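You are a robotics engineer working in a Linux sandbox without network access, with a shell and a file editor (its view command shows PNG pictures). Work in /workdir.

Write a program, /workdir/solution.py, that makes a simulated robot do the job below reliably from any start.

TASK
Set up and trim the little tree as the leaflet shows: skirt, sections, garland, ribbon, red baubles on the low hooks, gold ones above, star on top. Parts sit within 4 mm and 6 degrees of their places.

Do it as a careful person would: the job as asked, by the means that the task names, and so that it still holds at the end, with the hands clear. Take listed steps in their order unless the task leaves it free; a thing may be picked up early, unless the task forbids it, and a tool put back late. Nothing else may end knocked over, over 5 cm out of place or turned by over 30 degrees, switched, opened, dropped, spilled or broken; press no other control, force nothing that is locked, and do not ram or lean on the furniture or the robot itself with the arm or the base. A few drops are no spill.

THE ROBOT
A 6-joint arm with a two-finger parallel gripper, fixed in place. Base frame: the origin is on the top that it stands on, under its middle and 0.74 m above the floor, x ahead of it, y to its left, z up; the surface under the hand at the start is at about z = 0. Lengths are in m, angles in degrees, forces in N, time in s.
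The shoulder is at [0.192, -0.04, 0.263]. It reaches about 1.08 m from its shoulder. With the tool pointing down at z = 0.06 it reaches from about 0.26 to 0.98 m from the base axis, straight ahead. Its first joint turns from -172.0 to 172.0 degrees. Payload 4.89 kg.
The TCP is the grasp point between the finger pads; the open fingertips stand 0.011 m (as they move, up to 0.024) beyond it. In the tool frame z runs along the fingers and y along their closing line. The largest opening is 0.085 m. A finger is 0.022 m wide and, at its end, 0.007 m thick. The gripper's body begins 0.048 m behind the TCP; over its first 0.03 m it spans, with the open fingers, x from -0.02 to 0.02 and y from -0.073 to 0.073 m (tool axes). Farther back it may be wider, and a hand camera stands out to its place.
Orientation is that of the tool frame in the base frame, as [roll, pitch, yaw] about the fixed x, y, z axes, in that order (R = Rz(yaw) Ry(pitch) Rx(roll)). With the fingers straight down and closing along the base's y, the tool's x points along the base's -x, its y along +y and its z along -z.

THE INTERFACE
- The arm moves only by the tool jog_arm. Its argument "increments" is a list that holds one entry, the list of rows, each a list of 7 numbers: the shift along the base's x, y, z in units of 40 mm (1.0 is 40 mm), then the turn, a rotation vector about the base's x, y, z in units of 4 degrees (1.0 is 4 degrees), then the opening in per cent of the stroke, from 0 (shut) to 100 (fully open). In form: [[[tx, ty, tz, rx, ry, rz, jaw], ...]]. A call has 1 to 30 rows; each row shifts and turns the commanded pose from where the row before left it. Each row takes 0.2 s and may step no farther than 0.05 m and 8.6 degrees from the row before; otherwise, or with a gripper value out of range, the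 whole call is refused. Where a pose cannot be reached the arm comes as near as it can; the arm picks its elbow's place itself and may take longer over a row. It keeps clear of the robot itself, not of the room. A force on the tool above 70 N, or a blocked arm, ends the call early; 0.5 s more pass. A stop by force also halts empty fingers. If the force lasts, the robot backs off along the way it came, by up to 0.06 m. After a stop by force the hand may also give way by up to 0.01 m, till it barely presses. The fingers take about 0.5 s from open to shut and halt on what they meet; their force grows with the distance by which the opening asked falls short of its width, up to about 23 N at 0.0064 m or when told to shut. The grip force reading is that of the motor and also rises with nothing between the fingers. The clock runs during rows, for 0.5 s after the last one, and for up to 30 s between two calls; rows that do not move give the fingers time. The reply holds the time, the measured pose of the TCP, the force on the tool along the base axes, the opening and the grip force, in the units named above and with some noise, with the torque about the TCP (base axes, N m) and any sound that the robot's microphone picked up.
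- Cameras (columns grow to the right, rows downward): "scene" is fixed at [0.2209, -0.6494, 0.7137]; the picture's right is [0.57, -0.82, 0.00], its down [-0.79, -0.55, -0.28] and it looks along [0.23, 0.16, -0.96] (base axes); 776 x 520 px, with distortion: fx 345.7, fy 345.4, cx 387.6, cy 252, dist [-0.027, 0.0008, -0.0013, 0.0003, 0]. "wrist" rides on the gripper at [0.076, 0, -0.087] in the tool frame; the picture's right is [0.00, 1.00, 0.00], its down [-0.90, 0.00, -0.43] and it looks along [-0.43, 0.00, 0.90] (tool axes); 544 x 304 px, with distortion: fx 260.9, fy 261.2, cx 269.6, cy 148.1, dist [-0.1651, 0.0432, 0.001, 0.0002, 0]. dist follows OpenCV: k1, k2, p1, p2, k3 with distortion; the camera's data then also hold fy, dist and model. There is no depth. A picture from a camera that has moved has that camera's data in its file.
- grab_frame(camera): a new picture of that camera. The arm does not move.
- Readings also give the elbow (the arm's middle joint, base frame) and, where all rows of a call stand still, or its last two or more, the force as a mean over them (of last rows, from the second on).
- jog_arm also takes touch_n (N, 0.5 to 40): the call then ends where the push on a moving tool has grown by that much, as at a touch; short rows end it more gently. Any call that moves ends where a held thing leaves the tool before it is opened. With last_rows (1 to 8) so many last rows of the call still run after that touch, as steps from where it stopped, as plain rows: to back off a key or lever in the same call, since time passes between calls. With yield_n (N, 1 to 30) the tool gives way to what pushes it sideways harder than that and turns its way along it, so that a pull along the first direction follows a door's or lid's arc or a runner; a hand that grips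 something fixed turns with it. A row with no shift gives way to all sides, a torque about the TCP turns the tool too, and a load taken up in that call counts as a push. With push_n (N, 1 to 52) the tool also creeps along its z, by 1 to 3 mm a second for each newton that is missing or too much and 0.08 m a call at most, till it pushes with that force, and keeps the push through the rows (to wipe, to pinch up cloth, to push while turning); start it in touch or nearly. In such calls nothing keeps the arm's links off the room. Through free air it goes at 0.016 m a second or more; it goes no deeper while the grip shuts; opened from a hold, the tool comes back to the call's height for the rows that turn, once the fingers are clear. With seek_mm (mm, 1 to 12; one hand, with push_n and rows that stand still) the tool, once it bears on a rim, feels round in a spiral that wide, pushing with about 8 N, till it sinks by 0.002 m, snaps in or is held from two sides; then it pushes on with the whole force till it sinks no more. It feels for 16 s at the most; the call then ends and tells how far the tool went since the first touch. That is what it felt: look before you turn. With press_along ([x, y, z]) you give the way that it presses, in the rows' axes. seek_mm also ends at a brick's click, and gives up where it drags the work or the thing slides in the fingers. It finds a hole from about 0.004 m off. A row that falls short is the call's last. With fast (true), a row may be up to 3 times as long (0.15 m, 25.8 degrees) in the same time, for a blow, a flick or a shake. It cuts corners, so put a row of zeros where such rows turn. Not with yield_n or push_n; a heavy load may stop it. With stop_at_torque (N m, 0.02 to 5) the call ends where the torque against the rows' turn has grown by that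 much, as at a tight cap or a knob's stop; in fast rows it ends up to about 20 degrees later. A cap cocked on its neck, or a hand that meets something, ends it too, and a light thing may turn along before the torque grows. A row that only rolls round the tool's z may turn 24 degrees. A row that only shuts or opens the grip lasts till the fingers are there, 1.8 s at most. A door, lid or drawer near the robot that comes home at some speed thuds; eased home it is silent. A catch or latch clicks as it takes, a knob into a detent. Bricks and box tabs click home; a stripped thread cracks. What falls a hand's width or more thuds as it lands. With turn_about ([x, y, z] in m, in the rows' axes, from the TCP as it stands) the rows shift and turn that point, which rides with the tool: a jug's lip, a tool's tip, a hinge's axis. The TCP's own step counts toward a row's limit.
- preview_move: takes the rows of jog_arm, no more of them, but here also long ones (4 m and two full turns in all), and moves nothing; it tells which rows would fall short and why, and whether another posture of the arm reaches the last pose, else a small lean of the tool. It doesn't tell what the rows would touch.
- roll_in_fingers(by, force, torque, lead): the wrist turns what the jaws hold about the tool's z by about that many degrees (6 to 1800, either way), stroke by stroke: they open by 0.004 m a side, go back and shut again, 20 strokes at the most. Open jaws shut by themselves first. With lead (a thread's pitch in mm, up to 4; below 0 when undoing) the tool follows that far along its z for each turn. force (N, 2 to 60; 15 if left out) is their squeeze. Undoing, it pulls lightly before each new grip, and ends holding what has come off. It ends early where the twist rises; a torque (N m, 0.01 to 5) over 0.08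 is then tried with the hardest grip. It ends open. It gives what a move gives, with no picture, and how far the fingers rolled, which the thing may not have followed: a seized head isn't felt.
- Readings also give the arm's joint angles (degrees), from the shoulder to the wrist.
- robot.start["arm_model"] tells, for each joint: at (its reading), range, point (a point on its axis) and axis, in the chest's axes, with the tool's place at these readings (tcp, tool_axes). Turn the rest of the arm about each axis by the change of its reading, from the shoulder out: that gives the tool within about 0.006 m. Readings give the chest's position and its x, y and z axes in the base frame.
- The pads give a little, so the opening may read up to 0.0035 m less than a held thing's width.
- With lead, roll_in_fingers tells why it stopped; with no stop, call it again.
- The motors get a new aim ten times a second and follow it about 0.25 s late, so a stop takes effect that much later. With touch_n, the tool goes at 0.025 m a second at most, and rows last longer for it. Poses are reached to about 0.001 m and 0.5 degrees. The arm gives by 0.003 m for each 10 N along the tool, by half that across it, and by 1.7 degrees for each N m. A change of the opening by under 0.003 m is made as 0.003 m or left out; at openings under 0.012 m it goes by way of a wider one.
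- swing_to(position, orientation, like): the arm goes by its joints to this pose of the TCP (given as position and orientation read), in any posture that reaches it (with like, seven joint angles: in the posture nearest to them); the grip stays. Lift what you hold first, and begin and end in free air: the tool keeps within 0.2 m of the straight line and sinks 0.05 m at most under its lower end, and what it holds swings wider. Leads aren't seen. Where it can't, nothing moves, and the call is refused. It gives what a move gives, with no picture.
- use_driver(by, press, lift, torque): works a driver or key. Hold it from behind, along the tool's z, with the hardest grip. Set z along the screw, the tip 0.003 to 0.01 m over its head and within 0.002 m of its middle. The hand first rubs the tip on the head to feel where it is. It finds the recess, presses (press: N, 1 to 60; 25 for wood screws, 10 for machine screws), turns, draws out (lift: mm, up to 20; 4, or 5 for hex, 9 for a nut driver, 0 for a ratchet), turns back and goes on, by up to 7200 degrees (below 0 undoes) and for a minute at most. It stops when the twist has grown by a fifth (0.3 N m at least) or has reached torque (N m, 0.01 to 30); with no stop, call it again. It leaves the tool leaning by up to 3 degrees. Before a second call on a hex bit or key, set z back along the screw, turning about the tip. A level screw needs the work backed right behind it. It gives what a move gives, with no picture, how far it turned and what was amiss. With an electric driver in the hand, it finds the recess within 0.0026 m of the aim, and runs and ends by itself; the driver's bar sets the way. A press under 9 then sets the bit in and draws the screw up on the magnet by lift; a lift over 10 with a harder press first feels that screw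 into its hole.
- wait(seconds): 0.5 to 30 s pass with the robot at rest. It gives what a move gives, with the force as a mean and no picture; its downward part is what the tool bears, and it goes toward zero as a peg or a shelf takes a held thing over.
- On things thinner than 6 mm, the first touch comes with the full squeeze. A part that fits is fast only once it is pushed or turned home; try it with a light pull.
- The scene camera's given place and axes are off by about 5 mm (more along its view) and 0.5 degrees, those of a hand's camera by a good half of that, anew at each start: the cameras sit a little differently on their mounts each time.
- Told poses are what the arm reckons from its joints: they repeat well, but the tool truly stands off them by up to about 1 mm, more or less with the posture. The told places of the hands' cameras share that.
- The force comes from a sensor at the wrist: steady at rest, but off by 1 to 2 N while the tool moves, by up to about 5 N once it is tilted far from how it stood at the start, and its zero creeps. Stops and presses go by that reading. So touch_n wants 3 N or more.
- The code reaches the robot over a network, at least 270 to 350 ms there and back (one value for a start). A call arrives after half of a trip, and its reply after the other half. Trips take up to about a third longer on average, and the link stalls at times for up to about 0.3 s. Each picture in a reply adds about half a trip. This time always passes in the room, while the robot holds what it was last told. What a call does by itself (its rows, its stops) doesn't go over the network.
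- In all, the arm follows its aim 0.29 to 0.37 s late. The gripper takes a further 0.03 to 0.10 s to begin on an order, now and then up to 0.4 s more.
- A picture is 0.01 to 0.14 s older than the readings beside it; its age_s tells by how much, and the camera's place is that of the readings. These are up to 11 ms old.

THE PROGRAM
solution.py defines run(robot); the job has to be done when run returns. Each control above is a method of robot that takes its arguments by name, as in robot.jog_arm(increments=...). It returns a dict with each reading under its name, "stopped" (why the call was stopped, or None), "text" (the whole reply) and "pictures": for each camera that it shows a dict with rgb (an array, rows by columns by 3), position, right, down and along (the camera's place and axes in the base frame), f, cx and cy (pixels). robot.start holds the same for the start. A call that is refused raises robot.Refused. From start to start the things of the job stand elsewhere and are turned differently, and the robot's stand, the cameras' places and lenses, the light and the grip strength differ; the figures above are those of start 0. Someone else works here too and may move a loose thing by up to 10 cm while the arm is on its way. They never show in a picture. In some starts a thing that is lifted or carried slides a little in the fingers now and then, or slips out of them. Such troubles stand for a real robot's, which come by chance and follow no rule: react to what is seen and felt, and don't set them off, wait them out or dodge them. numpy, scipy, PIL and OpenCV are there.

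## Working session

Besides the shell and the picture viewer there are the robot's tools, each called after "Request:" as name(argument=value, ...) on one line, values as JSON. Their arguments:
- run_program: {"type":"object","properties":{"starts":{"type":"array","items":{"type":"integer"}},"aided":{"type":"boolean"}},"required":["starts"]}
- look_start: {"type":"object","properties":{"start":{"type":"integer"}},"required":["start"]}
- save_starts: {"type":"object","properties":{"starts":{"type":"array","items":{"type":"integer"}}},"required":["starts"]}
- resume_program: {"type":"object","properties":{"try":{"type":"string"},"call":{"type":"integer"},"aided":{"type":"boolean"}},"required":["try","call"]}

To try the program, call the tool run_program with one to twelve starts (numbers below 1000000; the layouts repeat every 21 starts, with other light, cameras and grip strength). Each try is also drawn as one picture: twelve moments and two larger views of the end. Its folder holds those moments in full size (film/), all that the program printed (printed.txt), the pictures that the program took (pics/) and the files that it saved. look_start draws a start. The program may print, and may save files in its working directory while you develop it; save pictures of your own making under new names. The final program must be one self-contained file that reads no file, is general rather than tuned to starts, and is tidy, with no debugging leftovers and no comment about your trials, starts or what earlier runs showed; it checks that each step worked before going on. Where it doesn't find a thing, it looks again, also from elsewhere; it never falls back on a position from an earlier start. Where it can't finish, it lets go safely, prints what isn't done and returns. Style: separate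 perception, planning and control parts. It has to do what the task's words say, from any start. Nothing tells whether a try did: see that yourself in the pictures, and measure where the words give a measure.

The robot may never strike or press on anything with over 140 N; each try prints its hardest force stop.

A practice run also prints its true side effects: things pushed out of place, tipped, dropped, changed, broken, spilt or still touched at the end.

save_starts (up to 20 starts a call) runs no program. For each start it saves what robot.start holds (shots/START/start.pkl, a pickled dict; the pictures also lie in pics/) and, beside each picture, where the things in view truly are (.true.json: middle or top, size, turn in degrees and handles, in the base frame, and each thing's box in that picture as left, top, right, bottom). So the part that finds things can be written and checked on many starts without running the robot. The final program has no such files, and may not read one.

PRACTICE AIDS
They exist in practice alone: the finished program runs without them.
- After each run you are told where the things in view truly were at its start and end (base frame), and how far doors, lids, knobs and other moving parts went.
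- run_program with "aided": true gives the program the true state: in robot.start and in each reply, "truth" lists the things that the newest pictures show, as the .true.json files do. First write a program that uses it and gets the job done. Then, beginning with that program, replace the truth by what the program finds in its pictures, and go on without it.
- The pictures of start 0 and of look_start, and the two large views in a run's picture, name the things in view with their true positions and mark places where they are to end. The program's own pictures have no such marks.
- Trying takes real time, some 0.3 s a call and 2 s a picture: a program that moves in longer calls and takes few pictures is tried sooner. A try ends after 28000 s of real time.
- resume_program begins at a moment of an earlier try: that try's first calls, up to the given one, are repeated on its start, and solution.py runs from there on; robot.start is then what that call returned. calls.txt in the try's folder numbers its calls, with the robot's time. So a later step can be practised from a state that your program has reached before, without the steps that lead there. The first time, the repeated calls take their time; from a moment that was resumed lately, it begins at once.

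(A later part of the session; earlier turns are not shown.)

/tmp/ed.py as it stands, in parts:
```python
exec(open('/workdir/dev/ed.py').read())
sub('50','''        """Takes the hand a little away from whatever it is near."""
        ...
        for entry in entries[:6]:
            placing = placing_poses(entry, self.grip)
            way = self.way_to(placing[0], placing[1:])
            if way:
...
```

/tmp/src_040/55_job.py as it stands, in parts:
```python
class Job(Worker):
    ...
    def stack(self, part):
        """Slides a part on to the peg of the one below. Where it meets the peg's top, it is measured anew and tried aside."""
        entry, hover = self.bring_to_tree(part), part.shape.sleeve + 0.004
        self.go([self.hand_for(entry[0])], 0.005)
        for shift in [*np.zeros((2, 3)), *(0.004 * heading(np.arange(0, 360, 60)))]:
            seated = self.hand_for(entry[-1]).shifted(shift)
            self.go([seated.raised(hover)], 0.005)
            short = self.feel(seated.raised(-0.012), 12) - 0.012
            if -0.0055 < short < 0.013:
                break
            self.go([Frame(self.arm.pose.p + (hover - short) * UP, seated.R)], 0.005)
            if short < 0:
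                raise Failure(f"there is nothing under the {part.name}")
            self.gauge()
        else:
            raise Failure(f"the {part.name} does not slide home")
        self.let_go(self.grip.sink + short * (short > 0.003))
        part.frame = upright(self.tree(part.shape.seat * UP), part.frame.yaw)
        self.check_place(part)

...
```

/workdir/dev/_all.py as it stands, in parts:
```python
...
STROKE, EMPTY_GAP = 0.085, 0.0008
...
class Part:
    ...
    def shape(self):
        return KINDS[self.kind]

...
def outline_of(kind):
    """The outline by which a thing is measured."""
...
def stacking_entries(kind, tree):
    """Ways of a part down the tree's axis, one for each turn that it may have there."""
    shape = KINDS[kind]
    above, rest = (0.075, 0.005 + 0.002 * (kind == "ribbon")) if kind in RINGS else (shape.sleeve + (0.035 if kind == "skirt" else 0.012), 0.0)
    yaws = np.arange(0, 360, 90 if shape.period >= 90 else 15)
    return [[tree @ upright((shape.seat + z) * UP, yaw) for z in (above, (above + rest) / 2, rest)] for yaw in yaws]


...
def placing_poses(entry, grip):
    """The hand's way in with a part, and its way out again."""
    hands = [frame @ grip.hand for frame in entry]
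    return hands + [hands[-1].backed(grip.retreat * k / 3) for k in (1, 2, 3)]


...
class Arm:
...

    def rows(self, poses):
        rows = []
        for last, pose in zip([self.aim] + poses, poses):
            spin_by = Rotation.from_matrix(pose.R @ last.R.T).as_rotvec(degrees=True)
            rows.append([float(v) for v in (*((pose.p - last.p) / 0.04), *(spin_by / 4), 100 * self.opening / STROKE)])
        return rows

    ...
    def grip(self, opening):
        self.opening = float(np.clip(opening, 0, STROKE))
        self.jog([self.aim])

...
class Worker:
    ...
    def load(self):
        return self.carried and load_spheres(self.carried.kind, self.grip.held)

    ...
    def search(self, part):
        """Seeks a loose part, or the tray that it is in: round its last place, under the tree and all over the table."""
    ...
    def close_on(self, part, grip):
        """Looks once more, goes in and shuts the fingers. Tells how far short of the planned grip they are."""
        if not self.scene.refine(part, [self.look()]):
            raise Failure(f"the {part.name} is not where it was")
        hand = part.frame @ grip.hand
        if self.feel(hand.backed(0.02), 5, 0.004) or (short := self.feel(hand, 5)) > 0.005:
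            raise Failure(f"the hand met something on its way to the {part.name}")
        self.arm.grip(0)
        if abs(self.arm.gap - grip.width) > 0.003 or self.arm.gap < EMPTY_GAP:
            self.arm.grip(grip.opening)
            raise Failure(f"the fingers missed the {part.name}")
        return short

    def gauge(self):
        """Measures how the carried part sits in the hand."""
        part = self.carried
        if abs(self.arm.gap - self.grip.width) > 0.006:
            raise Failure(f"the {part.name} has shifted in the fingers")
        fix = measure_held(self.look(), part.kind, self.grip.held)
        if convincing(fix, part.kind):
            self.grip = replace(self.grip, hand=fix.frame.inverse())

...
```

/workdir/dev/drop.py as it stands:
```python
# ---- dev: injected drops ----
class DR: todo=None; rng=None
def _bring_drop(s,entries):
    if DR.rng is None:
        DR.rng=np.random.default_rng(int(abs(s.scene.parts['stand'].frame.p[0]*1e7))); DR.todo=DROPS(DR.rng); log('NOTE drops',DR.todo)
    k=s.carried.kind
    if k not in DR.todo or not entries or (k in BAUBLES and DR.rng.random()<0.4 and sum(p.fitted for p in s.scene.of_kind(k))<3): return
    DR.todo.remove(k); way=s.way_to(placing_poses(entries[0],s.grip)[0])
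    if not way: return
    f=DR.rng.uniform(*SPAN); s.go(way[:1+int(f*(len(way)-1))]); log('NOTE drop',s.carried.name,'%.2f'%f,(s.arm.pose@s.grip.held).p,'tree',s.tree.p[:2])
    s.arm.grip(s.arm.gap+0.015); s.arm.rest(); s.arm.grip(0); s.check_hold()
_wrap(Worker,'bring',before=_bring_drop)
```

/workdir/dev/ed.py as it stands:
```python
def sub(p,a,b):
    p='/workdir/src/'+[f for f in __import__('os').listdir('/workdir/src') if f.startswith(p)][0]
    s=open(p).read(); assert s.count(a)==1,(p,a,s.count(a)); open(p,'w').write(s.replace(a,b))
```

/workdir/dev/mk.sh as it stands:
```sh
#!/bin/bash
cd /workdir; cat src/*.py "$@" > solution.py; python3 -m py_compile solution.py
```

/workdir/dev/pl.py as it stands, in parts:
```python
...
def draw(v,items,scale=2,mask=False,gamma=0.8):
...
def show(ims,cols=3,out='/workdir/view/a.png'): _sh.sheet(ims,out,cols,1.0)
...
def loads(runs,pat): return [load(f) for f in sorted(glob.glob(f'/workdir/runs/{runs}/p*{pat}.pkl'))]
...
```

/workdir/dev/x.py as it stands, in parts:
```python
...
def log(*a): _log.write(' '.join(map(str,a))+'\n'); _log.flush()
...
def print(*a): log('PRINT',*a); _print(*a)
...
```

```bash
cd /workdir && cat > /tmp/a.py <<'E'
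exec(open('/workdir/dev/pl.py').read())
vs=loads('040_start91','089*')+loads('040_start91','090*')+loads('040_start91','018*')+loads('040_start84','084*')+loads('040_start84','086*')+loads('040_start91','026*')
ims=[]
for v in vs:
    k=v.carried.split()[0]
    ims.append(draw(v,[(outline_of(k),v.hand@v.held)],scale=1.5))
    print(v.name,v.gap,[(t['name'],t['centre'],t['tilt']) for t in v.truth if k in t['name']])
show(ims,2)
E
python3 /tmp/a.py
```

```text
p089_gold_take_gauge 0.0282 [('mini gold bauble', [0.139, -0.289, 0.062], 3), ('mini gold bauble', [0.136, -0.241, 0.034], 2)]
p090_gold_bring_gauge 0.0227 [('mini gold bauble', [0.362, -0.589, 0.125], 1), ('mini gold bauble', [0.205, -0.491, 0.154], 176), ('mini gold bauble', [0.136, -0.241, 0.034], 2)]
p018_large_bring_gauge 0.0189 [('large tree section', [0.36, -0.494, 0.145], 0)]
p084_gold_bring_gauge 0.0281 [('mini gold bauble', [0.295, -0.435, 0.125], 1), ('mini gold bauble', [0.43, -0.422, 0.125], 1), ('mini gold bauble', [0.47, -0.577, 0.144], 1), ('mini gold bauble', [0.157, -0.319, 0.034], 0)]
p086_gold_bring_gauge 0.0281 [('mini gold bauble', [0.295, -0.435, 0.125], 1), ('mini gold bauble', [0.43, -0.422, 0.125], 1), ('mini gold bauble', [0.471, -0.581, 0.144], 2), ('mini gold bauble', [0.157, -0.319, 0.034], 0)]
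p026_large_bring_gauge 0.0189 [('large tree section', [0.361, -0.494, 0.149], 1)]
```

View /workdir/view/a.png

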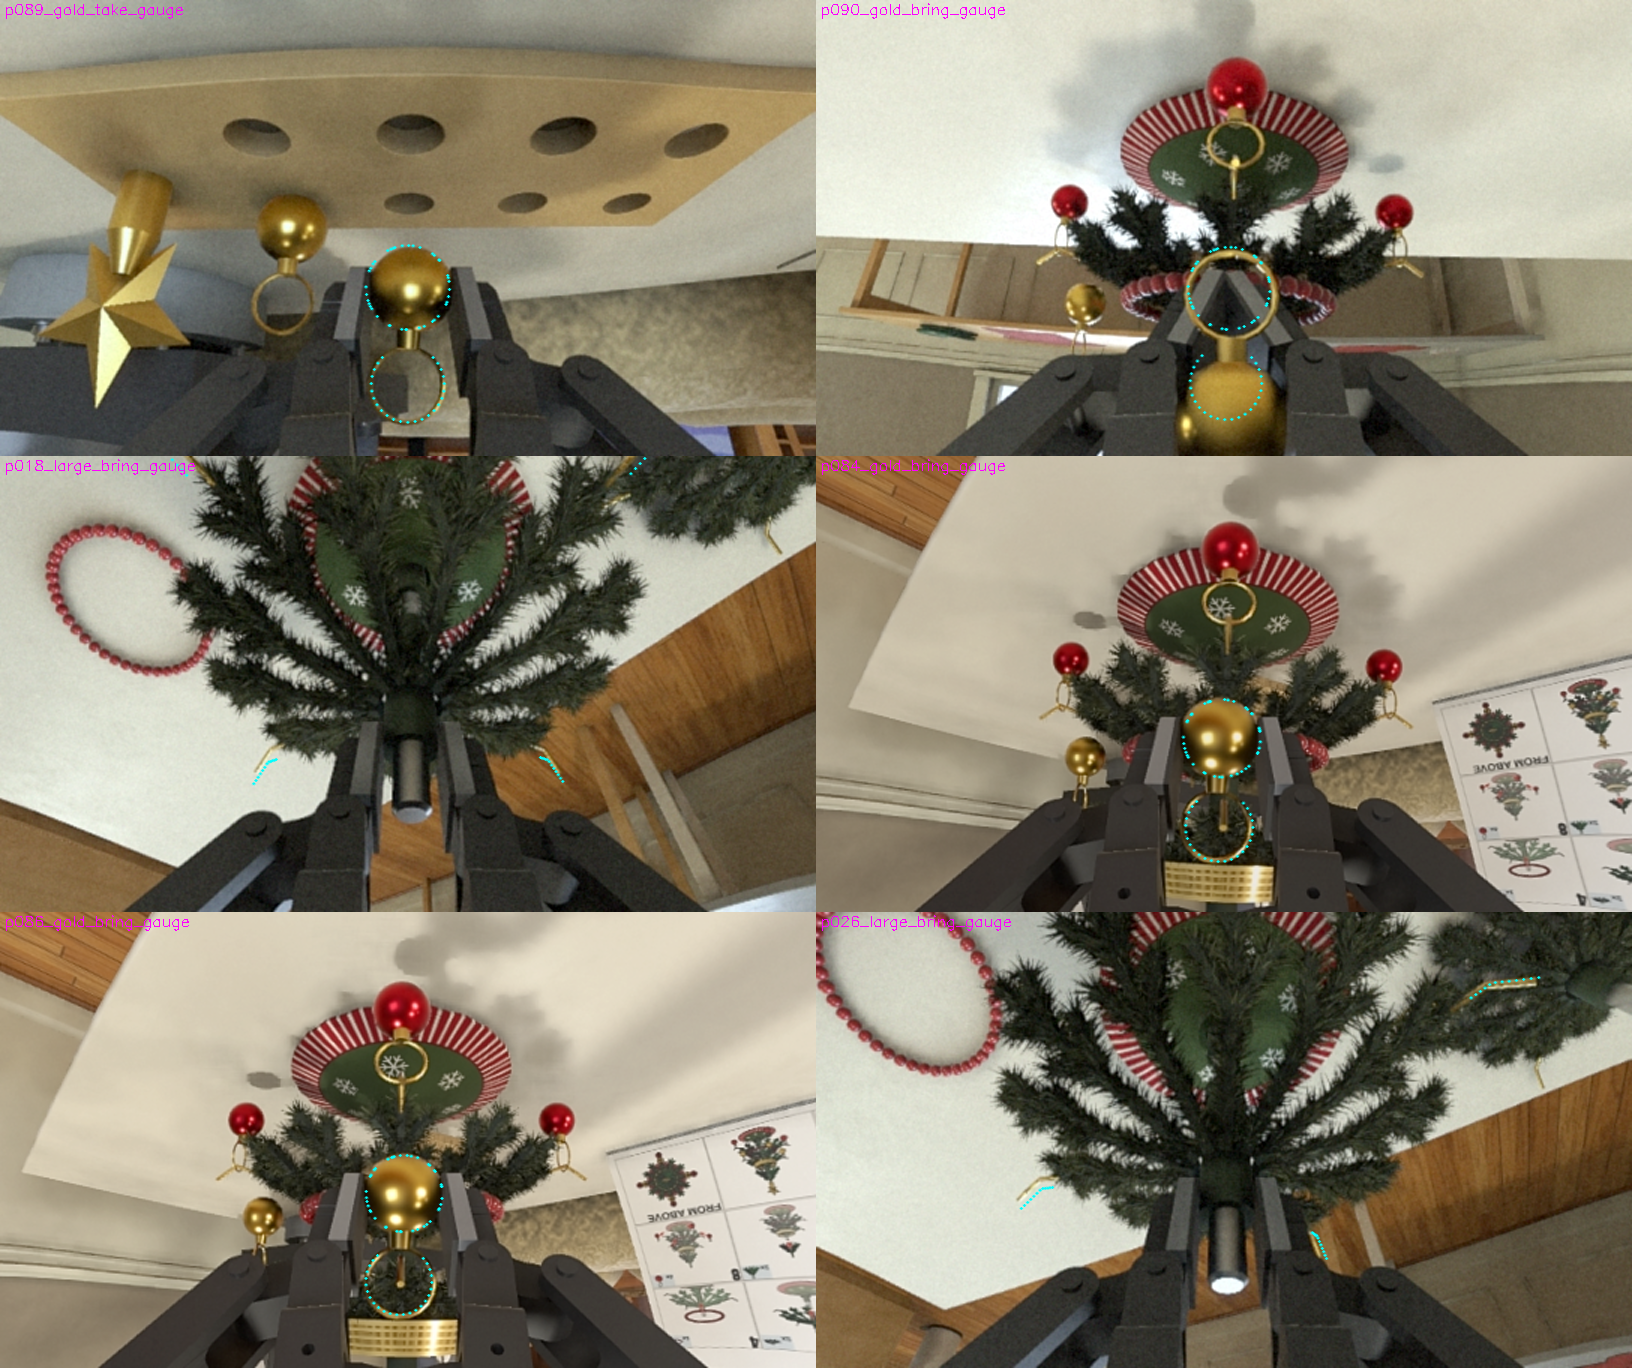

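```bash
cd /workdir && cat > /tmp/a.py <<'E'
import re,glob,pickle,collections,numpy as np
S=collections.defaultdict(list)
for run in sorted(glob.glob('/workdir/runs/03[389]*')+glob.glob('/workdir/runs/040*')):
    shut=None
    for l in open(run+'/log.txt'):
        if 'shut to' in l: shut=float(l.split()[-1])
        m=re.search(r'# (p\d+_\w+_gauge)',l)
        if m and shut:
            d=pickle.load(open(f'{run}/{m.group(1)}.pkl','rb')); k=d['carried'].split()[0]
            S[k].append((round(1000*shut,1),round(1000*(d['gap']-shut),1),run[-11:]+m.group(1)[:4]))
for k,v in S.items():
    a=np.array([x[:2] for x in v]); print(k,len(v),'shut',np.percentile(a[:,0],[0,5,50,95,100]),'change',np.percentile(a[:,1],[0,5,50,95,100]),[x for x in v if abs(x[1])>1.2])
E
python3 /tmp/a.py
```

```text
skirt 69 shut [32.7 32.8 33.3 34.  34.1] change [-1.1  0.   0.   0.   0. ] []
large 72 shut [18.6 18.7 18.8 18.9 18.9] change [0. 0. 0. 0. 0.] []
garland 68 shut [10.8 10.8 11.2 11.6 11.7] change [-0.4  0.   0.   0.   0. ] []
middle 68 shut [18.6 18.7 18.8 18.9 18.9] change [0. 0. 0. 0. 0.] []
ribbon 69 shut [2.2 2.3 2.7 2.9 2.9] change [-0.5 -0.4  0.   0.   0.4] []
small 69 shut [ 9.9  9.9  9.9 10.1 10.1] change [0. 0. 0. 0. 0.] []
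red 326 shut [27.5 27.5 28.  28.1 28.2] change [-0.6 -0.3  0.   0.   0.6] []
gold 288 shut [27.5 27.5 28.  28.2 28.2] change [-5.5  0.   0.   0.   0. ] [(28.2, -5.5, '040_start91p090')]
star 68 shut [17.5 17.5 18.  18.1 18.1] change [-0.5  0.   0.   0.   0. ] []
```

```bash
cd /workdir && cat > /tmp/e.py <<'E'
exec(open('/workdir/dev/ed.py').read())
sub('50',"if abs(self.arm.gap - self.grip.width) > 0.006:","if not self.arm.holds(self.grip.width):")
sub('50',"if abs(self.arm.gap - grip.width) > 0.003 or self.arm.gap < EMPTY_GAP:","if not self.arm.holds(grip.width):")
sub('40','''    def rows(self, poses):''','''    def holds(self, width):
        """Whether the fingers have stopped on a thing of this width."""
        return abs(self.gap - width) < 0.003 and self.gap > EMPTY_GAP

    def rows(self, poses):''')
sub('50',"            placing = placing_poses(entry, self.grip)\n            if clearances","            placing = placing_poses(entry, self.grip)[:-2]\n            if clearances")
sub('55',"part.shape.sleeve + 0.004\n","part.shape.sleeve + 0.012\n")
sub('35',"shape.sleeve + (0.035 if kind == \"skirt\" else 0.012), 0.0)","shape.sleeve + (0.035 if kind == \"skirt\" else 0.012), 0.0)")
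E
python3 /tmp/e.py; cat /tmp/d.py; grep -n "def stack" -A22 src/55_job.py
```

```text
SPAN=(0.05,0.7)
def DROPS(rng): return ['red','gold','star']
128:    def stack(self, part):
129-        """Slides a part on to the peg of the one below. Where it meets the peg's top, it is measured anew and tried aside."""
130-        entry, hover = self.bring_to_tree(part), part.shape.sleeve + 0.012
131-        self.go([self.hand_for(entry[0])], 0.005)
132-        for shift in [*np.zeros((2, 3)), *(0.004 * heading(np.arange(0, 360, 60)))]:
133-            seated = self.hand_for(entry[-1]).shifted(shift)
134-            self.go([seated.raised(hover)], 0.005)
135-            short = self.feel(seated.raised(-0.012), 12) - 0.012
136-            if -0.0055 < short < 0.013:
137-                break
138-            self.go([Frame(self.arm.pose.p + (hover - short) * UP, seated.R)], 0.005)
139-            if short < 0:
140-                raise Failure(f"there is nothing under the {part.name}")
141-            self.gauge()
142-        else:
143-            raise Failure(f"the {part.name} does not slide home")
144-        self.let_go(self.grip.sink + short * (short > 0.003))
145-        part.frame = upright(self.tree(part.shape.seat * UP), part.frame.yaw)
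146-        self.check_place(part)
147-
148-    def crown(self, star):
149-        """Sets the star on top, in line with the hooks."""
150-        for _ in range(3):
```

```bash
cd /workdir && dev/mk.sh dev/x.py /tmp/d.py dev/drop.py
```

```text
(no output)
```

Request:
run_program(starts=[94,95,96,97,98,99,100,101], aided=true)

```text
start 94: the program crashed; ended at 568 s after 276 calls; force stops 0; side effects: mini red is still touched; picture: runs/041_start94/film.png
truly, at the start (base frame, m): little tree stand middle [0.291, -0.516, 0.047], turned 94.0 degrees; mini red bauble middle [0.248, -0.354, 0.034], turned 92.0 degrees; mini red bauble middle [0.247, -0.308, 0.034], turned 92.0 degrees; large tree section middle [0.309, -0.918, 0.047], turned 88.0 degrees; mini red bauble middle [0.245, -0.262, 0.034], turned 92.0 degrees; mini red bauble middle [0.244, -0.216, 0.034], turned 92.0 degrees; small tree section middle [0.451, -0.084, 0.05], turned 97.0 degrees; mini gold bauble middle [0.202, -0.355, 0.034], turned 92.0 degrees; mini gold bauble middle [0.201, -0.309, 0.034], turned 92.0 degrees; wired bead garland middle [0.249, -0.672, 0.005], turned 99.0 degrees; mini gold bauble middle [0.199, -0.263, 0.034], turned 92.0 degrees; mini gold bauble middle [0.198, -0.217, 0.034], turned 92.0 degrees; middle tree section middle [0.416, -0.303, 0.044], turned 84.0 degrees; wired ribbon hoop middle [0.296, -0.003, 0.009], turned 98.0 degrees; star topper middle [0.219, -0.166, 0.049], turned 92.0 degrees; little tree skirt middle [0.453, -0.669, 0.022], turned 96.0 degrees
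truly, at the end (base frame, m): little tree stand middle [0.291, -0.516, 0.047], turned 94.0 degrees; mini red bauble middle [0.266, -0.348, 0.06], turned 94.0 degrees; mini red bauble middle [0.37, -0.608, 0.051], turned 39.0 degrees; large tree section middle [0.292, -0.516, 0.117], turned 130.0 degrees; mini red bauble middle [0.245, -0.262, 0.034], turned 92.0 degrees; mini red bauble middle [0.244, -0.216, 0.034], turned 92.0 degrees; small tree section middle [0.291, -0.516, 0.262], turned 93.0 degrees; mini gold bauble middle [0.202, -0.355, 0.034], turned 92.0 degrees; mini gold bauble middle [0.201, -0.309, 0.034], turned 92.0 degrees; wired bead garland middle [0.291, -0.515, 0.11], turned -98.0 degrees; mini gold bauble middle [0.199, -0.263, 0.034], turned 92.0 degrees; mini gold bauble middle [0.198, -0.217, 0.034], turned 92.0 degrees; middle tree section middle [0.291, -0.516, 0.188], turned 41.0 degrees; wired ribbon hoop middle [0.292, -0.516, 0.184], turned 7.0 degrees; star topper middle [0.219, -0.167, 0.049], turned 92.0 degrees; little tree skirt middle [0.291, -0.517, 0.023], turned 89.0 degrees
Trouble: the skirt slipped out of the fingers.
Traceback (most recent call last):
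  File "solution.py", line 2334, in run
    try: _run(robot)
         ~~~~^^^^^^^
  File "solution.py", line 2256, in run
    job.build()
    ~~~~~~~~~^^
  File "solution.py", line 2036, in build
    self.fit(kind)
    ~~~~~~~~^^^^^^
  File "solution.py", line 2301, in wrapped
    r=f(*a,**k)
  File "solution.py", line 2047, in fit
    self.hang(kind)
    ~~~~~~~~~^^^^^^
  File "solution.py", line 2206, in hang
    self.hook_on(section, hook)
    ~~~~~~~~~~~~^^^^^^^^^^^^^^^
  File "solution.py", line 2214, in hook_on
    entry = self.bring(lambda: eased_entries(hanging_entries(section, hook), self.grip, self.planned, self.obstacles()))
  File "solution.py", line 2300, in wrapped
    if before: before(*a,**k)
               ~~~~~~^^^^^^^^
  File "solution.py", line 2348, in _bring_drop
    DR.todo.remove(k); way=s.way_to(placing_poses(entries[0],s.grip)[0])
                                                  ~~~~~~~^^^
TypeError: 'function' object is not subscriptable

start 95: the program crashed; ended at 486 s after 221 calls; force stops 0; side effects: mini red is still touched; picture: runs/041_start95/film.png
truly, at the start (base frame, m): little tree stand middle [0.367, -0.515, 0.047], turned 88.0 degrees; mini red bauble middle [0.245, -0.447, 0.034], turned 94.0 degrees; mini red bauble middle [0.242, -0.401, 0.034], turned 94.0 degrees; large tree section middle [0.306, -0.919, 0.047], turned 74.0 degrees; mini red bauble middle [0.239, -0.355, 0.034], turned 94.0 degrees; mini red bauble middle [0.236, -0.309, 0.034], turned 94.0 degrees; small tree section middle [0.467, -0.044, 0.05], turned 85.0 degrees; mini gold bauble middle [0.199, -0.45, 0.034], turned 94.0 degrees; mini gold bauble middle [0.196, -0.404, 0.034], turned 94.0 degrees; wired bead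 garland middle [0.197, -0.648, 0.005], turned 93.0 degrees; mini gold bauble middle [0.193, -0.358, 0.034], turned 94.0 degrees; mini gold bauble middle [0.19, -0.313, 0.034], turned 94.0 degrees; middle tree section middle [0.426, -0.292, 0.044], turned 85.0 degrees; wired ribbon hoop middle [0.252, -0.005, 0.009], turned 74.0 degrees; star topper middle [0.209, -0.261, 0.049], turned 94.0 degrees; little tree skirt middle [0.435, -0.675, 0.022], turned 90.0 degrees
truly, at the end (base frame, m): little tree stand middle [0.367, -0.515, 0.047], turned 88.0 degrees; mini red bauble middle [0.245, -0.447, 0.034], turned 94.0 degrees; mini red bauble middle [0.228, -0.401, 0.064], turned 94.0 degrees; large tree section middle [0.367, -0.515, 0.117], turned 90.0 degrees; mini red bauble middle [0.239, -0.355, 0.034], turned 94.0 degrees; mini red bauble middle [0.236, -0.309, 0.034], turned 94.0 degrees; small tree section middle [0.367, -0.514, 0.262], turned 82.0 degrees; mini gold bauble middle [0.199, -0.45, 0.034], turned 94.0 degrees; mini gold bauble middle [0.196, -0.404, 0.034], turned 94.0 degrees; wired bead garland middle [0.367, -0.514, 0.11], turned -57.0 degrees; mini gold bauble middle [0.193, -0.359, 0.034], turned 94.0 degrees; mini gold bauble middle [0.19, -0.313, 0.034], turned 94.0 degrees; middle tree section middle [0.367, -0.515, 0.188], turned 89.0 degrees; wired ribbon hoop middle [0.367, -0.515, 0.184], turned -161.0 degrees; star topper middle [0.209, -0.261, 0.049], turned 94.0 degrees; little tree skirt middle [0.366, -0.515, 0.023], turned 88.0 degrees
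Traceback (most recent call last):
  File "solution.py", line 2334, in run
    try: _run(robot)
         ~~~~^^^^^^^
  File "solution.py", line 2256, in run
    job.build()
    ~~~~~~~~~^^
  File "solution.py", line 2036, in build
    self.fit(kind)
    ~~~~~~~~^^^^^^
  File "solution.py", line 2301, in wrapped
    r=f(*a,**k)
  File "solution.py", line 2047, in fit
    self.hang(kind)
    ~~~~~~~~~^^^^^^
  File "solution.py", line 2206, in hang
    self.hook_on(section, hook)
    ~~~~~~~~~~~~^^^^^^^^^^^^^^^
  File "solution.py", line 2214, in hook_on
    entry = self.bring(lambda: eased_entries(hanging_entries(section, hook), self.grip, self.planned, self.obstacles()))
  File "solution.py", line 2300, in wrapped
    if before: before(*a,**k)
               ~~~~~~^^^^^^^^
  File "solution.py", line 2348, in _bring_drop
    DR.todo.remove(k); way=s.way_to(placing_poses(entries[0],s.grip)[0])
                                                  ~~~~~~~^^^
TypeError: 'function' object is not subscriptable

start 96: the program crashed; ended at 588 s after 268 calls; force stops 0; side effects: mini red is still touched; picture: runs/041_start96/film.png
truly, at the start (base frame, m): little tree stand middle [0.313, -0.509, 0.047], turned 87.0 degrees; mini red bauble middle [0.115, -0.379, 0.034], turned 62.0 degrees; mini red bauble middle [0.136, -0.338, 0.034], turned 62.0 degrees; large tree section middle [0.317, -0.91, 0.047], turned 84.0 degrees; mini red bauble middle [0.158, -0.297, 0.034], turned 62.0 degrees; mini red bauble middle [0.179, -0.257, 0.034], turned 62.0 degrees; small tree section middle [0.458, -0.045, 0.05], turned 72.0 degrees; mini gold bauble middle [0.074, -0.357, 0.034], turned 62.0 degrees; mini gold bauble middle [0.096, -0.317, 0.034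], turned 62.0 degrees; wired bead garland middle [0.214, -0.654, 0.005], turned 93.0 degrees; mini gold bauble middle [0.117, -0.276, 0.034], turned 62.0 degrees; mini gold bauble middle [0.138, -0.235, 0.034], turned 62.0 degrees; middle tree section middle [0.381, -0.318, 0.044], turned 89.0 degrees; wired ribbon hoop middle [0.27, -0.029, 0.009], turned 69.0 degrees; star topper middle [0.182, -0.202, 0.049], turned 62.0 degrees; little tree skirt middle [0.438, -0.666, 0.022], turned 89.0 degrees
truly, at the end (base frame, m): mini red bauble middle [0.115, -0.379, 0.034], turned 62.0 degrees; mini red bauble middle [0.149, -0.342, 0.064], turned 64.0 degrees; large tree section middle [0.313, -0.509, 0.117], turned 130.0 degrees; mini red bauble middle [0.391, -0.601, 0.051], turned 40.0 degrees; mini red bauble middle [0.235, -0.418, 0.051], turned -140.0 degrees; small tree section middle [0.314, -0.508, 0.262], turned 65.0 degrees; mini gold bauble middle [0.074, -0.358, 0.034], turned 62.0 degrees; mini gold bauble middle [0.095, -0.317, 0.034], turned 62.0 degrees; wired bead garland middle [0.314, -0.509, 0.11], turned 118.0 degrees; mini gold bauble middle [0.117, -0.276, 0.034], turned 62.0 degrees; mini gold bauble middle [0.138, -0.235, 0.034], turned 62.0 degrees; middle tree section middle [0.313, -0.509, 0.188], turned 130.0 degrees; wired ribbon hoop middle [0.313, -0.51, 0.184], turned 140.0 degrees; star topper middle [0.182, -0.202, 0.049], turned 62.0 degrees; little tree skirt middle [0.313, -0.511, 0.023], turned 84.0 degrees; bauble holder middle [0.137, -0.287, 0.014], turned 62.0 degrees
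Traceback (most recent call last):
  File "solution.py", line 2334, in run
    try: _run(robot)
         ~~~~^^^^^^^
  File "solution.py", line 2256, in run
    job.build()
    ~~~~~~~~~^^
  File "solution.py", line 2036, in build
    self.fit(kind)
    ~~~~~~~~^^^^^^
  File "solution.py", line 2301, in wrapped
    r=f(*a,**k)
  File "solution.py", line 2047, in fit
    self.hang(kind)
    ~~~~~~~~~^^^^^^
  File "solution.py", line 2206, in hang
    self.hook_on(section, hook)
    ~~~~~~~~~~~~^^^^^^^^^^^^^^^
  File "solution.py", line 2214, in hook_on
    entry = self.bring(lambda: eased_entries(hanging_entries(section, hook), self.grip, self.planned, self.obstacles()))
  File "solution.py", line 2300, in wrapped
    if before: before(*a,**k)
               ~~~~~~^^^^^^^^
  File "solution.py", line 2348, in _bring_drop
    DR.todo.remove(k); way=s.way_to(placing_poses(entries[0],s.grip)[0])
                                                  ~~~~~~~^^^
TypeError: 'function' object is not subscriptable

start 97: the program crashed; ended at 515 s after 237 calls; force stops 0; side effects: mini red is still touched; picture: runs/041_start97/film.png
truly, at the start (base frame, m): little tree stand middle [0.281, -0.496, 0.047], turned 66.0 degrees; mini red bauble middle [0.196, -0.348, 0.034], turned 72.0 degrees; mini red bauble middle [0.21, -0.304, 0.034], turned 72.0 degrees; large tree section middle [0.37, -0.919, 0.047], turned 87.0 degrees; mini red bauble middle [0.224, -0.26, 0.034], turned 72.0 degrees; mini red bauble middle [0.238, -0.216, 0.034], turned 72.0 degrees; small tree section middle [0.459, -0.058, 0.05], turned 104.0 degrees; mini gold bauble middle [0.152, -0.334, 0.034], turned 72.0 degrees; mini gold bauble middle [0.166, -0.29, 0.034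], turned 72.0 degrees; wired bead garland middle [0.23, -0.681, 0.005], turned 81.0 degrees; mini gold bauble middle [0.18, -0.246, 0.034], turned 72.0 degrees; mini gold bauble middle [0.194, -0.202, 0.034], turned 72.0 degrees; middle tree section middle [0.431, -0.29, 0.044], turned 90.0 degrees; wired ribbon hoop middle [0.202, -0.036, 0.009], turned 65.0 degrees; star topper middle [0.231, -0.161, 0.049], turned 72.0 degrees; little tree skirt middle [0.435, -0.675, 0.022], turned 90.0 degrees
truly, at the end (base frame, m): mini red bauble middle [0.196, -0.347, 0.034], turned 72.0 degrees; mini red bauble middle [0.21, -0.304, 0.034], turned 72.0 degrees; large tree section middle [0.282, -0.497, 0.117], turned 70.0 degrees; mini red bauble middle [0.239, -0.265, 0.062], turned 72.0 degrees; mini red bauble middle [0.238, -0.216, 0.034], turned 72.0 degrees; small tree section middle [0.281, -0.497, 0.262], turned 108.0 degrees; mini gold bauble middle [0.152, -0.333, 0.034], turned 72.0 degrees; mini gold bauble middle [0.166, -0.29, 0.034], turned 72.0 degrees; wired bead garland middle [0.281, -0.496, 0.11], turned -61.0 degrees; mini gold bauble middle [0.18, -0.246, 0.034], turned 72.0 degrees; mini gold bauble middle [0.194, -0.202, 0.034], turned 72.0 degrees; middle tree section middle [0.281, -0.497, 0.188], turned 70.0 degrees; wired ribbon hoop middle [0.282, -0.496, 0.184], turned -103.0 degrees; star topper middle [0.231, -0.161, 0.049], turned 72.0 degrees; little tree skirt middle [0.281, -0.496, 0.023], turned 87.0 degrees; bauble holder middle [0.202, -0.253, 0.014], turned 72.0 degrees
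Traceback (most recent call last):
  File "solution.py", line 2334, in run
    try: _run(robot)
         ~~~~^^^^^^^
  File "solution.py", line 2256, in run
    job.build()
    ~~~~~~~~~^^
  File "solution.py", line 2036, in build
    self.fit(kind)
    ~~~~~~~~^^^^^^
  File "solution.py", line 2301, in wrapped
    r=f(*a,**k)
  File "solution.py", line 2047, in fit
    self.hang(kind)
    ~~~~~~~~~^^^^^^
  File "solution.py", line 2206, in hang
    self.hook_on(section, hook)
    ~~~~~~~~~~~~^^^^^^^^^^^^^^^
  File "solution.py", line 2214, in hook_on
    entry = self.bring(lambda: eased_entries(hanging_entries(section, hook), self.grip, self.planned, self.obstacles()))
  File "solution.py", line 2300, in wrapped
    if before: before(*a,**k)
               ~~~~~~^^^^^^^^
  File "solution.py", line 2348, in _bring_drop
    DR.todo.remove(k); way=s.way_to(placing_poses(entries[0],s.grip)[0])
                                                  ~~~~~~~^^^
TypeError: 'function' object is not subscriptable

start 98: the program crashed; ended at 521 s after 230 calls; force stops 0; side effects: mini red is still touched; picture: runs/041_start98/film.png
truly, at the start (base frame, m): little tree stand middle [0.287, -0.516, 0.047], turned 98.0 degrees; mini red bauble middle [0.261, -0.399, 0.034], turned 88.0 degrees; mini red bauble middle [0.262, -0.353, 0.034], turned 88.0 degrees; large tree section middle [0.341, -0.907, 0.047], turned 96.0 degrees; mini red bauble middle [0.264, -0.307, 0.034], turned 88.0 degrees; mini red bauble middle [0.265, -0.261, 0.034], turned 88.0 degrees; small tree section middle [0.46, -0.06, 0.05], turned 82.0 degrees; mini gold bauble middle [0.216, -0.352, 0.034], turned 88.0 degrees; wired bead garland middle [0.223, -0.665, 0.005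], turned 86.0 degrees; mini gold bauble middle [0.218, -0.306, 0.034], turned 88.0 degrees; mini gold bauble middle [0.219, -0.26, 0.034], turned 88.0 degrees; middle tree section middle [0.425, -0.285, 0.044], turned 90.0 degrees; wired ribbon hoop middle [0.253, -0.069, 0.009], turned 72.0 degrees; star topper middle [0.244, -0.211, 0.049], turned 88.0 degrees; little tree skirt middle [0.453, -0.66, 0.022], turned 91.0 degrees; bauble holder middle [0.241, -0.307, 0.014], turned 88.0 degrees
truly, at the end (base frame, m): mini red bauble middle [0.261, -0.399, 0.034], turned 88.0 degrees; large tree section middle [0.286, -0.516, 0.117], turned 90.0 degrees; mini red bauble middle [0.253, -0.309, 0.065], turned 89.0 degrees; mini red bauble middle [0.265, -0.261, 0.034], turned 88.0 degrees; small tree section middle [0.286, -0.516, 0.262], turned 70.0 degrees; mini gold bauble middle [0.215, -0.398, 0.034], turned 88.0 degrees; mini gold bauble middle [0.216, -0.352, 0.034], turned 88.0 degrees; wired bead garland middle [0.286, -0.517, 0.11], turned 132.0 degrees; mini gold bauble middle [0.218, -0.306, 0.034], turned 88.0 degrees; mini gold bauble middle [0.219, -0.26, 0.034], turned 88.0 degrees; middle tree section middle [0.286, -0.516, 0.188], turned 90.0 degrees; wired ribbon hoop middle [0.286, -0.515, 0.184], turned -171.0 degrees; star topper middle [0.244, -0.21, 0.049], turned 88.0 degrees; little tree skirt middle [0.286, -0.517, 0.023], turned 96.0 degrees; bauble holder middle [0.241, -0.306, 0.014], turned 88.0 degrees
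Traceback (most recent call last):
  File "solution.py", line 2334, in run
    try: _run(robot)
         ~~~~^^^^^^^
  File "solution.py", line 2256, in run
    job.build()
    ~~~~~~~~~^^
  File "solution.py", line 2036, in build
    self.fit(kind)
    ~~~~~~~~^^^^^^
  File "solution.py", line 2301, in wrapped
    r=f(*a,**k)
  File "solution.py", line 2047, in fit
    self.hang(kind)
    ~~~~~~~~~^^^^^^
  File "solution.py", line 2206, in hang
    self.hook_on(section, hook)
    ~~~~~~~~~~~~^^^^^^^^^^^^^^^
  File "solution.py", line 2214, in hook_on
    entry = self.bring(lambda: eased_entries(hanging_entries(section, hook), self.grip, self.planned, self.obstacles()))
  File "solution.py", line 2300, in wrapped
    if before: before(*a,**k)
               ~~~~~~^^^^^^^^
  File "solution.py", line 2348, in _bring_drop
    DR.todo.remove(k); way=s.way_to(placing_poses(entries[0],s.grip)[0])
                                                  ~~~~~~~^^^
TypeError: 'function' object is not subscriptable

start 99: the program crashed; ended at 413 s after 197 calls; force stops 0; side effects: mini red is still touched; picture: runs/041_start99/film.png
truly, at the start (base frame, m): little tree stand middle [0.375, -0.48, 0.047], turned 76.0 degrees; mini red bauble middle [0.197, -0.37, 0.034], turned 80.0 degrees; mini red bauble middle [0.204, -0.325, 0.034], turned 80.0 degrees; large tree section middle [0.301, -0.915, 0.047], turned 104.0 degrees; mini red bauble middle [0.212, -0.28, 0.034], turned 80.0 degrees; mini red bauble middle [0.22, -0.234, 0.034], turned 80.0 degrees; small tree section middle [0.471, -0.056, 0.05], turned 84.0 degrees; mini gold bauble middle [0.151, -0.363, 0.034], turned 80.0 degrees; mini gold bauble middle [0.159, -0.317, 0.034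], turned 80.0 degrees; wired bead garland middle [0.204, -0.639, 0.005], turned 74.0 degrees; mini gold bauble middle [0.167, -0.272, 0.034], turned 80.0 degrees; mini gold bauble middle [0.174, -0.227, 0.034], turned 80.0 degrees; middle tree section middle [0.414, -0.275, 0.044], turned 94.0 degrees; wired ribbon hoop middle [0.26, -0.06, 0.009], turned 125.0 degrees; star topper middle [0.205, -0.181, 0.049], turned 80.0 degrees; little tree skirt middle [0.402, -0.654, 0.022], turned 88.0 degrees
truly, at the end (base frame, m): mini red bauble middle [0.197, -0.37, 0.034], turned 80.0 degrees; mini red bauble middle [0.204, -0.325, 0.034], turned 80.0 degrees; large tree section middle [0.375, -0.48, 0.117], turned 110.0 degrees; mini red bauble middle [0.226, -0.282, 0.064], turned 80.0 degrees; mini red bauble middle [0.22, -0.234, 0.034], turned 80.0 degrees; small tree section middle [0.375, -0.481, 0.262], turned 87.0 degrees; mini gold bauble middle [0.151, -0.363, 0.034], turned 80.0 degrees; mini gold bauble middle [0.159, -0.317, 0.034], turned 80.0 degrees; wired bead garland middle [0.375, -0.481, 0.109], turned -160.0 degrees; mini gold bauble middle [0.167, -0.272, 0.034], turned 80.0 degrees; mini gold bauble middle [0.174, -0.227, 0.034], turned 80.0 degrees; middle tree section middle [0.375, -0.48, 0.188], turned 110.0 degrees; wired ribbon hoop middle [0.376, -0.48, 0.184], turned 131.0 degrees; star topper middle [0.205, -0.181, 0.049], turned 80.0 degrees; little tree skirt middle [0.374, -0.481, 0.023], turned 87.0 degrees; bauble holder middle [0.189, -0.276, 0.014], turned 80.0 degrees
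Traceback (most recent call last):
  File "solution.py", line 2334, in run
    try: _run(robot)
         ~~~~^^^^^^^
  File "solution.py", line 2256, in run
    job.build()
    ~~~~~~~~~^^
  File "solution.py", line 2036, in build
    self.fit(kind)
    ~~~~~~~~^^^^^^
  File "solution.py", line 2301, in wrapped
    r=f(*a,**k)
  File "solution.py", line 2047, in fit
    self.hang(kind)
    ~~~~~~~~~^^^^^^
  File "solution.py", line 2206, in hang
    self.hook_on(section, hook)
    ~~~~~~~~~~~~^^^^^^^^^^^^^^^
  File "solution.py", line 2214, in hook_on
    entry = self.bring(lambda: eased_entries(hanging_entries(section, hook), self.grip, self.planned, self.obstacles()))
  File "solution.py", line 2300, in wrapped
    if before: before(*a,**k)
               ~~~~~~^^^^^^^^
  File "solution.py", line 2348, in _bring_drop
    DR.todo.remove(k); way=s.way_to(placing_poses(entries[0],s.grip)[0])
                                                  ~~~~~~~^^^
TypeError: 'function' object is not subscriptable

start 100: the program crashed; ended at 602 s after 276 calls; force stops 0; side effects: mini red is still touched; picture: runs/041_start100/film.png
truly, at the start (base frame, m): little tree stand middle [0.352, -0.475, 0.047], turned 102.0 degrees; mini red bauble middle [0.265, -0.349, 0.034], turned 107.0 degrees; mini red bauble middle [0.252, -0.305, 0.034], turned 107.0 degrees; large tree section middle [0.392, -0.902, 0.047], turned 95.0 degrees; mini red bauble middle [0.238, -0.261, 0.034], turned 107.0 degrees; mini red bauble middle [0.225, -0.217, 0.034], turned 107.0 degrees; small tree section middle [0.466, -0.041, 0.05], turned 90.0 degrees; mini gold bauble middle [0.221, -0.362, 0.034], turned 107.0 degrees; mini gold bauble middle [0.208, -0.318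, 0.034], turned 107.0 degrees; wired bead garland middle [0.22, -0.649, 0.005], turned 87.0 degrees; mini gold bauble middle [0.194, -0.274, 0.034], turned 107.0 degrees; mini gold bauble middle [0.181, -0.23, 0.034], turned 107.0 degrees; middle tree section middle [0.425, -0.285, 0.044], turned 90.0 degrees; wired ribbon hoop middle [0.302, -0.043, 0.009], turned 75.0 degrees; star topper middle [0.189, -0.176, 0.049], turned 107.0 degrees; little tree skirt middle [0.416, -0.661, 0.022], turned 79.0 degrees
truly, at the end (base frame, m): mini red bauble middle [0.265, -0.349, 0.034], turned 107.0 degrees; mini red bauble middle [0.252, -0.305, 0.034], turned 107.0 degrees; large tree section middle [0.413, -0.497, 0.117], turned 90.0 degrees; mini red bauble middle [0.241, -0.212, 0.061], turned 107.0 degrees; small tree section middle [0.414, -0.497, 0.262], turned 84.0 degrees; mini gold bauble middle [0.221, -0.362, 0.034], turned 107.0 degrees; mini gold bauble middle [0.208, -0.318, 0.034], turned 107.0 degrees; wired bead garland middle [0.414, -0.498, 0.109], turned -151.0 degrees; mini gold bauble middle [0.194, -0.274, 0.034], turned 107.0 degrees; mini gold bauble middle [0.181, -0.23, 0.034], turned 107.0 degrees; middle tree section middle [0.413, -0.497, 0.188], turned 90.0 degrees; wired ribbon hoop middle [0.413, -0.498, 0.184], turned 125.0 degrees; star topper middle [0.189, -0.176, 0.049], turned 107.0 degrees; little tree skirt middle [0.413, -0.497, 0.023], turned 84.0 degrees; bauble holder middle [0.216, -0.268, 0.014], turned 107.0 degrees
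Traceback (most recent call last):
  File "solution.py", line 2334, in run
    try: _run(robot)
         ~~~~^^^^^^^
  File "solution.py", line 2256, in run
    job.build()
    ~~~~~~~~~^^
  File "solution.py", line 2036, in build
    self.fit(kind)
    ~~~~~~~~^^^^^^
  File "solution.py", line 2301, in wrapped
    r=f(*a,**k)
  File "solution.py", line 2047, in fit
    self.hang(kind)
    ~~~~~~~~~^^^^^^
  File "solution.py", line 2206, in hang
    self.hook_on(section, hook)
    ~~~~~~~~~~~~^^^^^^^^^^^^^^^
  File "solution.py", line 2214, in hook_on
    entry = self.bring(lambda: eased_entries(hanging_entries(section, hook), self.grip, self.planned, self.obstacles()))
  File "solution.py", line 2300, in wrapped
    if before: before(*a,**k)
               ~~~~~~^^^^^^^^
  File "solution.py", line 2348, in _bring_drop
    DR.todo.remove(k); way=s.way_to(placing_poses(entries[0],s.grip)[0])
                                                  ~~~~~~~^^^
TypeError: 'function' object is not subscriptable

start 101: the program crashed; ended at 491 s after 226 calls; force stops 0; side effects: mini red is still touched; picture: runs/041_start101/film.png
truly, at the start (base frame, m): little tree stand middle [0.375, -0.513, 0.047], turned 95.0 degrees; mini red bauble middle [0.256, -0.428, 0.034], turned 98.0 degrees; mini red bauble middle [0.249, -0.382, 0.034], turned 98.0 degrees; large tree section middle [0.32, -0.886, 0.047], turned 85.0 degrees; mini red bauble middle [0.243, -0.337, 0.034], turned 98.0 degrees; mini red bauble middle [0.237, -0.291, 0.034], turned 98.0 degrees; small tree section middle [0.473, -0.091, 0.05], turned 84.0 degrees; mini gold bauble middle [0.21, -0.434, 0.034], turned 98.0 degrees; mini gold bauble middle [0.204, -0.389, 0.034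], turned 98.0 degrees; wired bead garland middle [0.225, -0.576, 0.005], turned 94.0 degrees; mini gold bauble middle [0.198, -0.343, 0.034], turned 98.0 degrees; mini gold bauble middle [0.191, -0.297, 0.034], turned 98.0 degrees; middle tree section middle [0.426, -0.321, 0.044], turned 93.0 degrees; wired ribbon hoop middle [0.203, -0.137, 0.009], turned 93.0 degrees; star topper middle [0.207, -0.245, 0.049], turned 98.0 degrees; little tree skirt middle [0.435, -0.675, 0.022], turned 90.0 degrees
truly, at the end (base frame, m): mini red bauble middle [0.242, -0.43, 0.064], turned 98.0 degrees; mini red bauble middle [0.315, -0.409, 0.051], turned 29.0 degrees; large tree section middle [0.376, -0.514, 0.117], turned 120.0 degrees; mini red bauble middle [0.243, -0.337, 0.034], turned 98.0 degrees; mini red bauble middle [0.237, -0.291, 0.034], turned 98.0 degrees; small tree section middle [0.375, -0.514, 0.262], turned 83.0 degrees; mini gold bauble middle [0.21, -0.434, 0.034], turned 98.0 degrees; mini gold bauble middle [0.204, -0.389, 0.034], turned 98.0 degrees; wired bead garland middle [0.374, -0.513, 0.11], turned -71.0 degrees; mini gold bauble middle [0.198, -0.343, 0.034], turned 98.0 degrees; mini gold bauble middle [0.191, -0.298, 0.034], turned 98.0 degrees; middle tree section middle [0.375, -0.514, 0.188], turned 120.0 degrees; wired ribbon hoop middle [0.375, -0.513, 0.184], turned 94.0 degrees; star topper middle [0.207, -0.245, 0.049], turned 98.0 degrees; little tree skirt middle [0.375, -0.515, 0.023], turned 86.0 degrees; bauble holder middle [0.22, -0.34, 0.014], turned 98.0 degrees
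Traceback (most recent call last):
  File "solution.py", line 2334, in run
    try: _run(robot)
         ~~~~^^^^^^^
  File "solution.py", line 2256, in run
    job.build()
    ~~~~~~~~~^^
  File "solution.py", line 2036, in build
    self.fit(kind)
    ~~~~~~~~^^^^^^
  File "solution.py", line 2301, in wrapped
    r=f(*a,**k)
  File "solution.py", line 2047, in fit
    self.hang(kind)
    ~~~~~~~~~^^^^^^
  File "solution.py", line 2206, in hang
    self.hook_on(section, hook)
    ~~~~~~~~~~~~^^^^^^^^^^^^^^^
  File "solution.py", line 2214, in hook_on
    entry = self.bring(lambda: eased_entries(hanging_entries(section, hook), self.grip, self.planned, self.obstacles()))
  File "solution.py", line 2300, in wrapped
    if before: before(*a,**k)
               ~~~~~~^^^^^^^^
  File "solution.py", line 2348, in _bring_drop
    DR.todo.remove(k); way=s.way_to(placing_poses(entries[0],s.grip)[0])
                                                  ~~~~~~~^^^
TypeError: 'function' object is not subscriptable
```

```bash
cd /workdir && sed -i "s/_wrap(Worker,'bring',before=_bring_drop)/_wrap(Worker,'carry',before=_bring_drop)/" dev/drop.py && dev/mk.sh dev/x.py /tmp/d.py dev/drop.py && rm -rf runs/041*
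```

```text
(no output)
```

Request:
run_program(starts=[94,95], aided=true)

```text
start 94: the program ran to its end; ended at 1847 s after 859 calls; force stops 0; side effects: none; picture: runs/042_start94/film.png
truly, at the start (base frame, m): little tree stand middle [0.291, -0.516, 0.047], turned 94.0 degrees; mini red bauble middle [0.248, -0.354, 0.034], turned 92.0 degrees; mini red bauble middle [0.247, -0.308, 0.034], turned 92.0 degrees; large tree section middle [0.309, -0.918, 0.047], turned 88.0 degrees; mini red bauble middle [0.245, -0.262, 0.034], turned 92.0 degrees; mini red bauble middle [0.244, -0.216, 0.034], turned 92.0 degrees; small tree section middle [0.451, -0.084, 0.05], turned 97.0 degrees; mini gold bauble middle [0.202, -0.355, 0.034], turned 92.0 degrees; mini gold bauble middle [0.201, -0.309, 0.034], turned 92.0 degrees; wired bead garland middle [0.249, -0.672, 0.005], turned 99.0 degrees; mini gold bauble middle [0.199, -0.263, 0.034], turned 92.0 degrees; mini gold bauble middle [0.198, -0.217, 0.034], turned 92.0 degrees; middle tree section middle [0.416, -0.303, 0.044], turned 84.0 degrees; wired ribbon hoop middle [0.296, -0.003, 0.009], turned 98.0 degrees; star topper middle [0.219, -0.166, 0.049], turned 92.0 degrees; little tree skirt middle [0.453, -0.669, 0.022], turned 96.0 degrees
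truly, at the end (base frame, m): mini red bauble middle [0.384, -0.438, 0.051], turned 133.0 degrees; mini red bauble middle [0.37, -0.608, 0.051], turned 39.0 degrees; large tree section middle [0.292, -0.516, 0.117], turned 130.0 degrees; mini red bauble middle [0.2, -0.593, 0.051], turned 129.0 degrees; mini red bauble middle [0.213, -0.424, 0.051], turned -141.0 degrees; small tree section middle [0.292, -0.517, 0.262], turned 94.0 degrees; mini gold bauble middle [0.219, -0.579, 0.125], turned -49.0 degrees; mini gold bauble middle [0.354, -0.589, 0.125], turned 41.0 degrees; wired bead garland middle [0.29, -0.516, 0.11], turned 79.0 degrees; mini gold bauble middle [0.229, -0.444, 0.125], turned -139.0 degrees; mini gold bauble middle [0.364, -0.454, 0.125], turned 131.0 degrees; middle tree section middle [0.292, -0.516, 0.188], turned 41.0 degrees; wired ribbon hoop middle [0.291, -0.516, 0.184], turned -55.0 degrees; star topper middle [0.292, -0.516, 0.333], turned 131.0 degrees; little tree skirt middle [0.292, -0.517, 0.023], turned 95.0 degrees
Trouble: the middle section slipped out of the fingers.
Trouble: the red bauble 3 slipped out of the fingers.
Trouble: there is no way to carry the red bauble 3.
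Trouble: there is no way to carry the red bauble 3.
Trouble: there is no way to carry the red bauble 3.
Trouble: there is no way to carry the red bauble 3.
Trouble: the gold bauble 1 slipped out of the fingers.
Trouble: the star slipped out of the fingers.
The tree is set up and trimmed.

start 95: the program ran to its end; ended at 1407 s after 662 calls; force stops 0; side effects: none; picture: runs/042_start95/film.png
truly, at the start (base frame, m): little tree stand middle [0.367, -0.515, 0.047], turned 88.0 degrees; mini red bauble middle [0.245, -0.447, 0.034], turned 94.0 degrees; mini red bauble middle [0.242, -0.401, 0.034], turned 94.0 degrees; large tree section middle [0.306, -0.919, 0.047], turned 74.0 degrees; mini red bauble middle [0.239, -0.355, 0.034], turned 94.0 degrees; mini red bauble middle [0.236, -0.309, 0.034], turned 94.0 degrees; small tree section middle [0.467, -0.044, 0.05], turned 85.0 degrees; mini gold bauble middle [0.199, -0.45, 0.034], turned 94.0 degrees; mini gold bauble middle [0.196, -0.404, 0.034], turned 94.0 degrees; wired bead garland middle [0.197, -0.648, 0.005], turned 93.0 degrees; mini gold bauble middle [0.193, -0.358, 0.034], turned 94.0 degrees; mini gold bauble middle [0.19, -0.313, 0.034], turned 94.0 degrees; middle tree section middle [0.426, -0.292, 0.044], turned 85.0 degrees; wired ribbon hoop middle [0.252, -0.005, 0.009], turned 74.0 degrees; star topper middle [0.209, -0.261, 0.049], turned 94.0 degrees; little tree skirt middle [0.435, -0.675, 0.022], turned 90.0 degrees
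truly, at the end (base frame, m): mini red bauble middle [0.367, -0.395, 0.051], turned 0.0 degrees; mini red bauble middle [0.488, -0.516, 0.051], turned 91.0 degrees; large tree section middle [0.367, -0.515, 0.117], turned 90.0 degrees; mini red bauble middle [0.247, -0.514, 0.051], turned -90.0 degrees; small tree section middle [0.367, -0.514, 0.262], turned 83.0 degrees; mini gold bauble middle [0.462, -0.515, 0.125], turned -90.0 degrees; wired bead garland middle [0.367, -0.514, 0.11], turned 98.0 degrees; mini gold bauble middle [0.272, -0.514, 0.125], turned -89.0 degrees; mini gold bauble middle [0.368, -0.419, 0.125], turned 180.0 degrees; middle tree section middle [0.367, -0.515, 0.188], turned 90.0 degrees; wired ribbon hoop middle [0.368, -0.515, 0.184], turned -74.0 degrees; star topper middle [0.367, -0.515, 0.333], turned 180.0 degrees; little tree skirt middle [0.366, -0.516, 0.023], turned 89.0 degrees
Trouble: the garland slipped out of the fingers.
Trouble: the red bauble 2 slipped out of the fingers.
Trouble: the gold bauble 2 slipped out of the fingers.
Trouble: the star slipped out of the fingers.
The tree is set up and trimmed.
```

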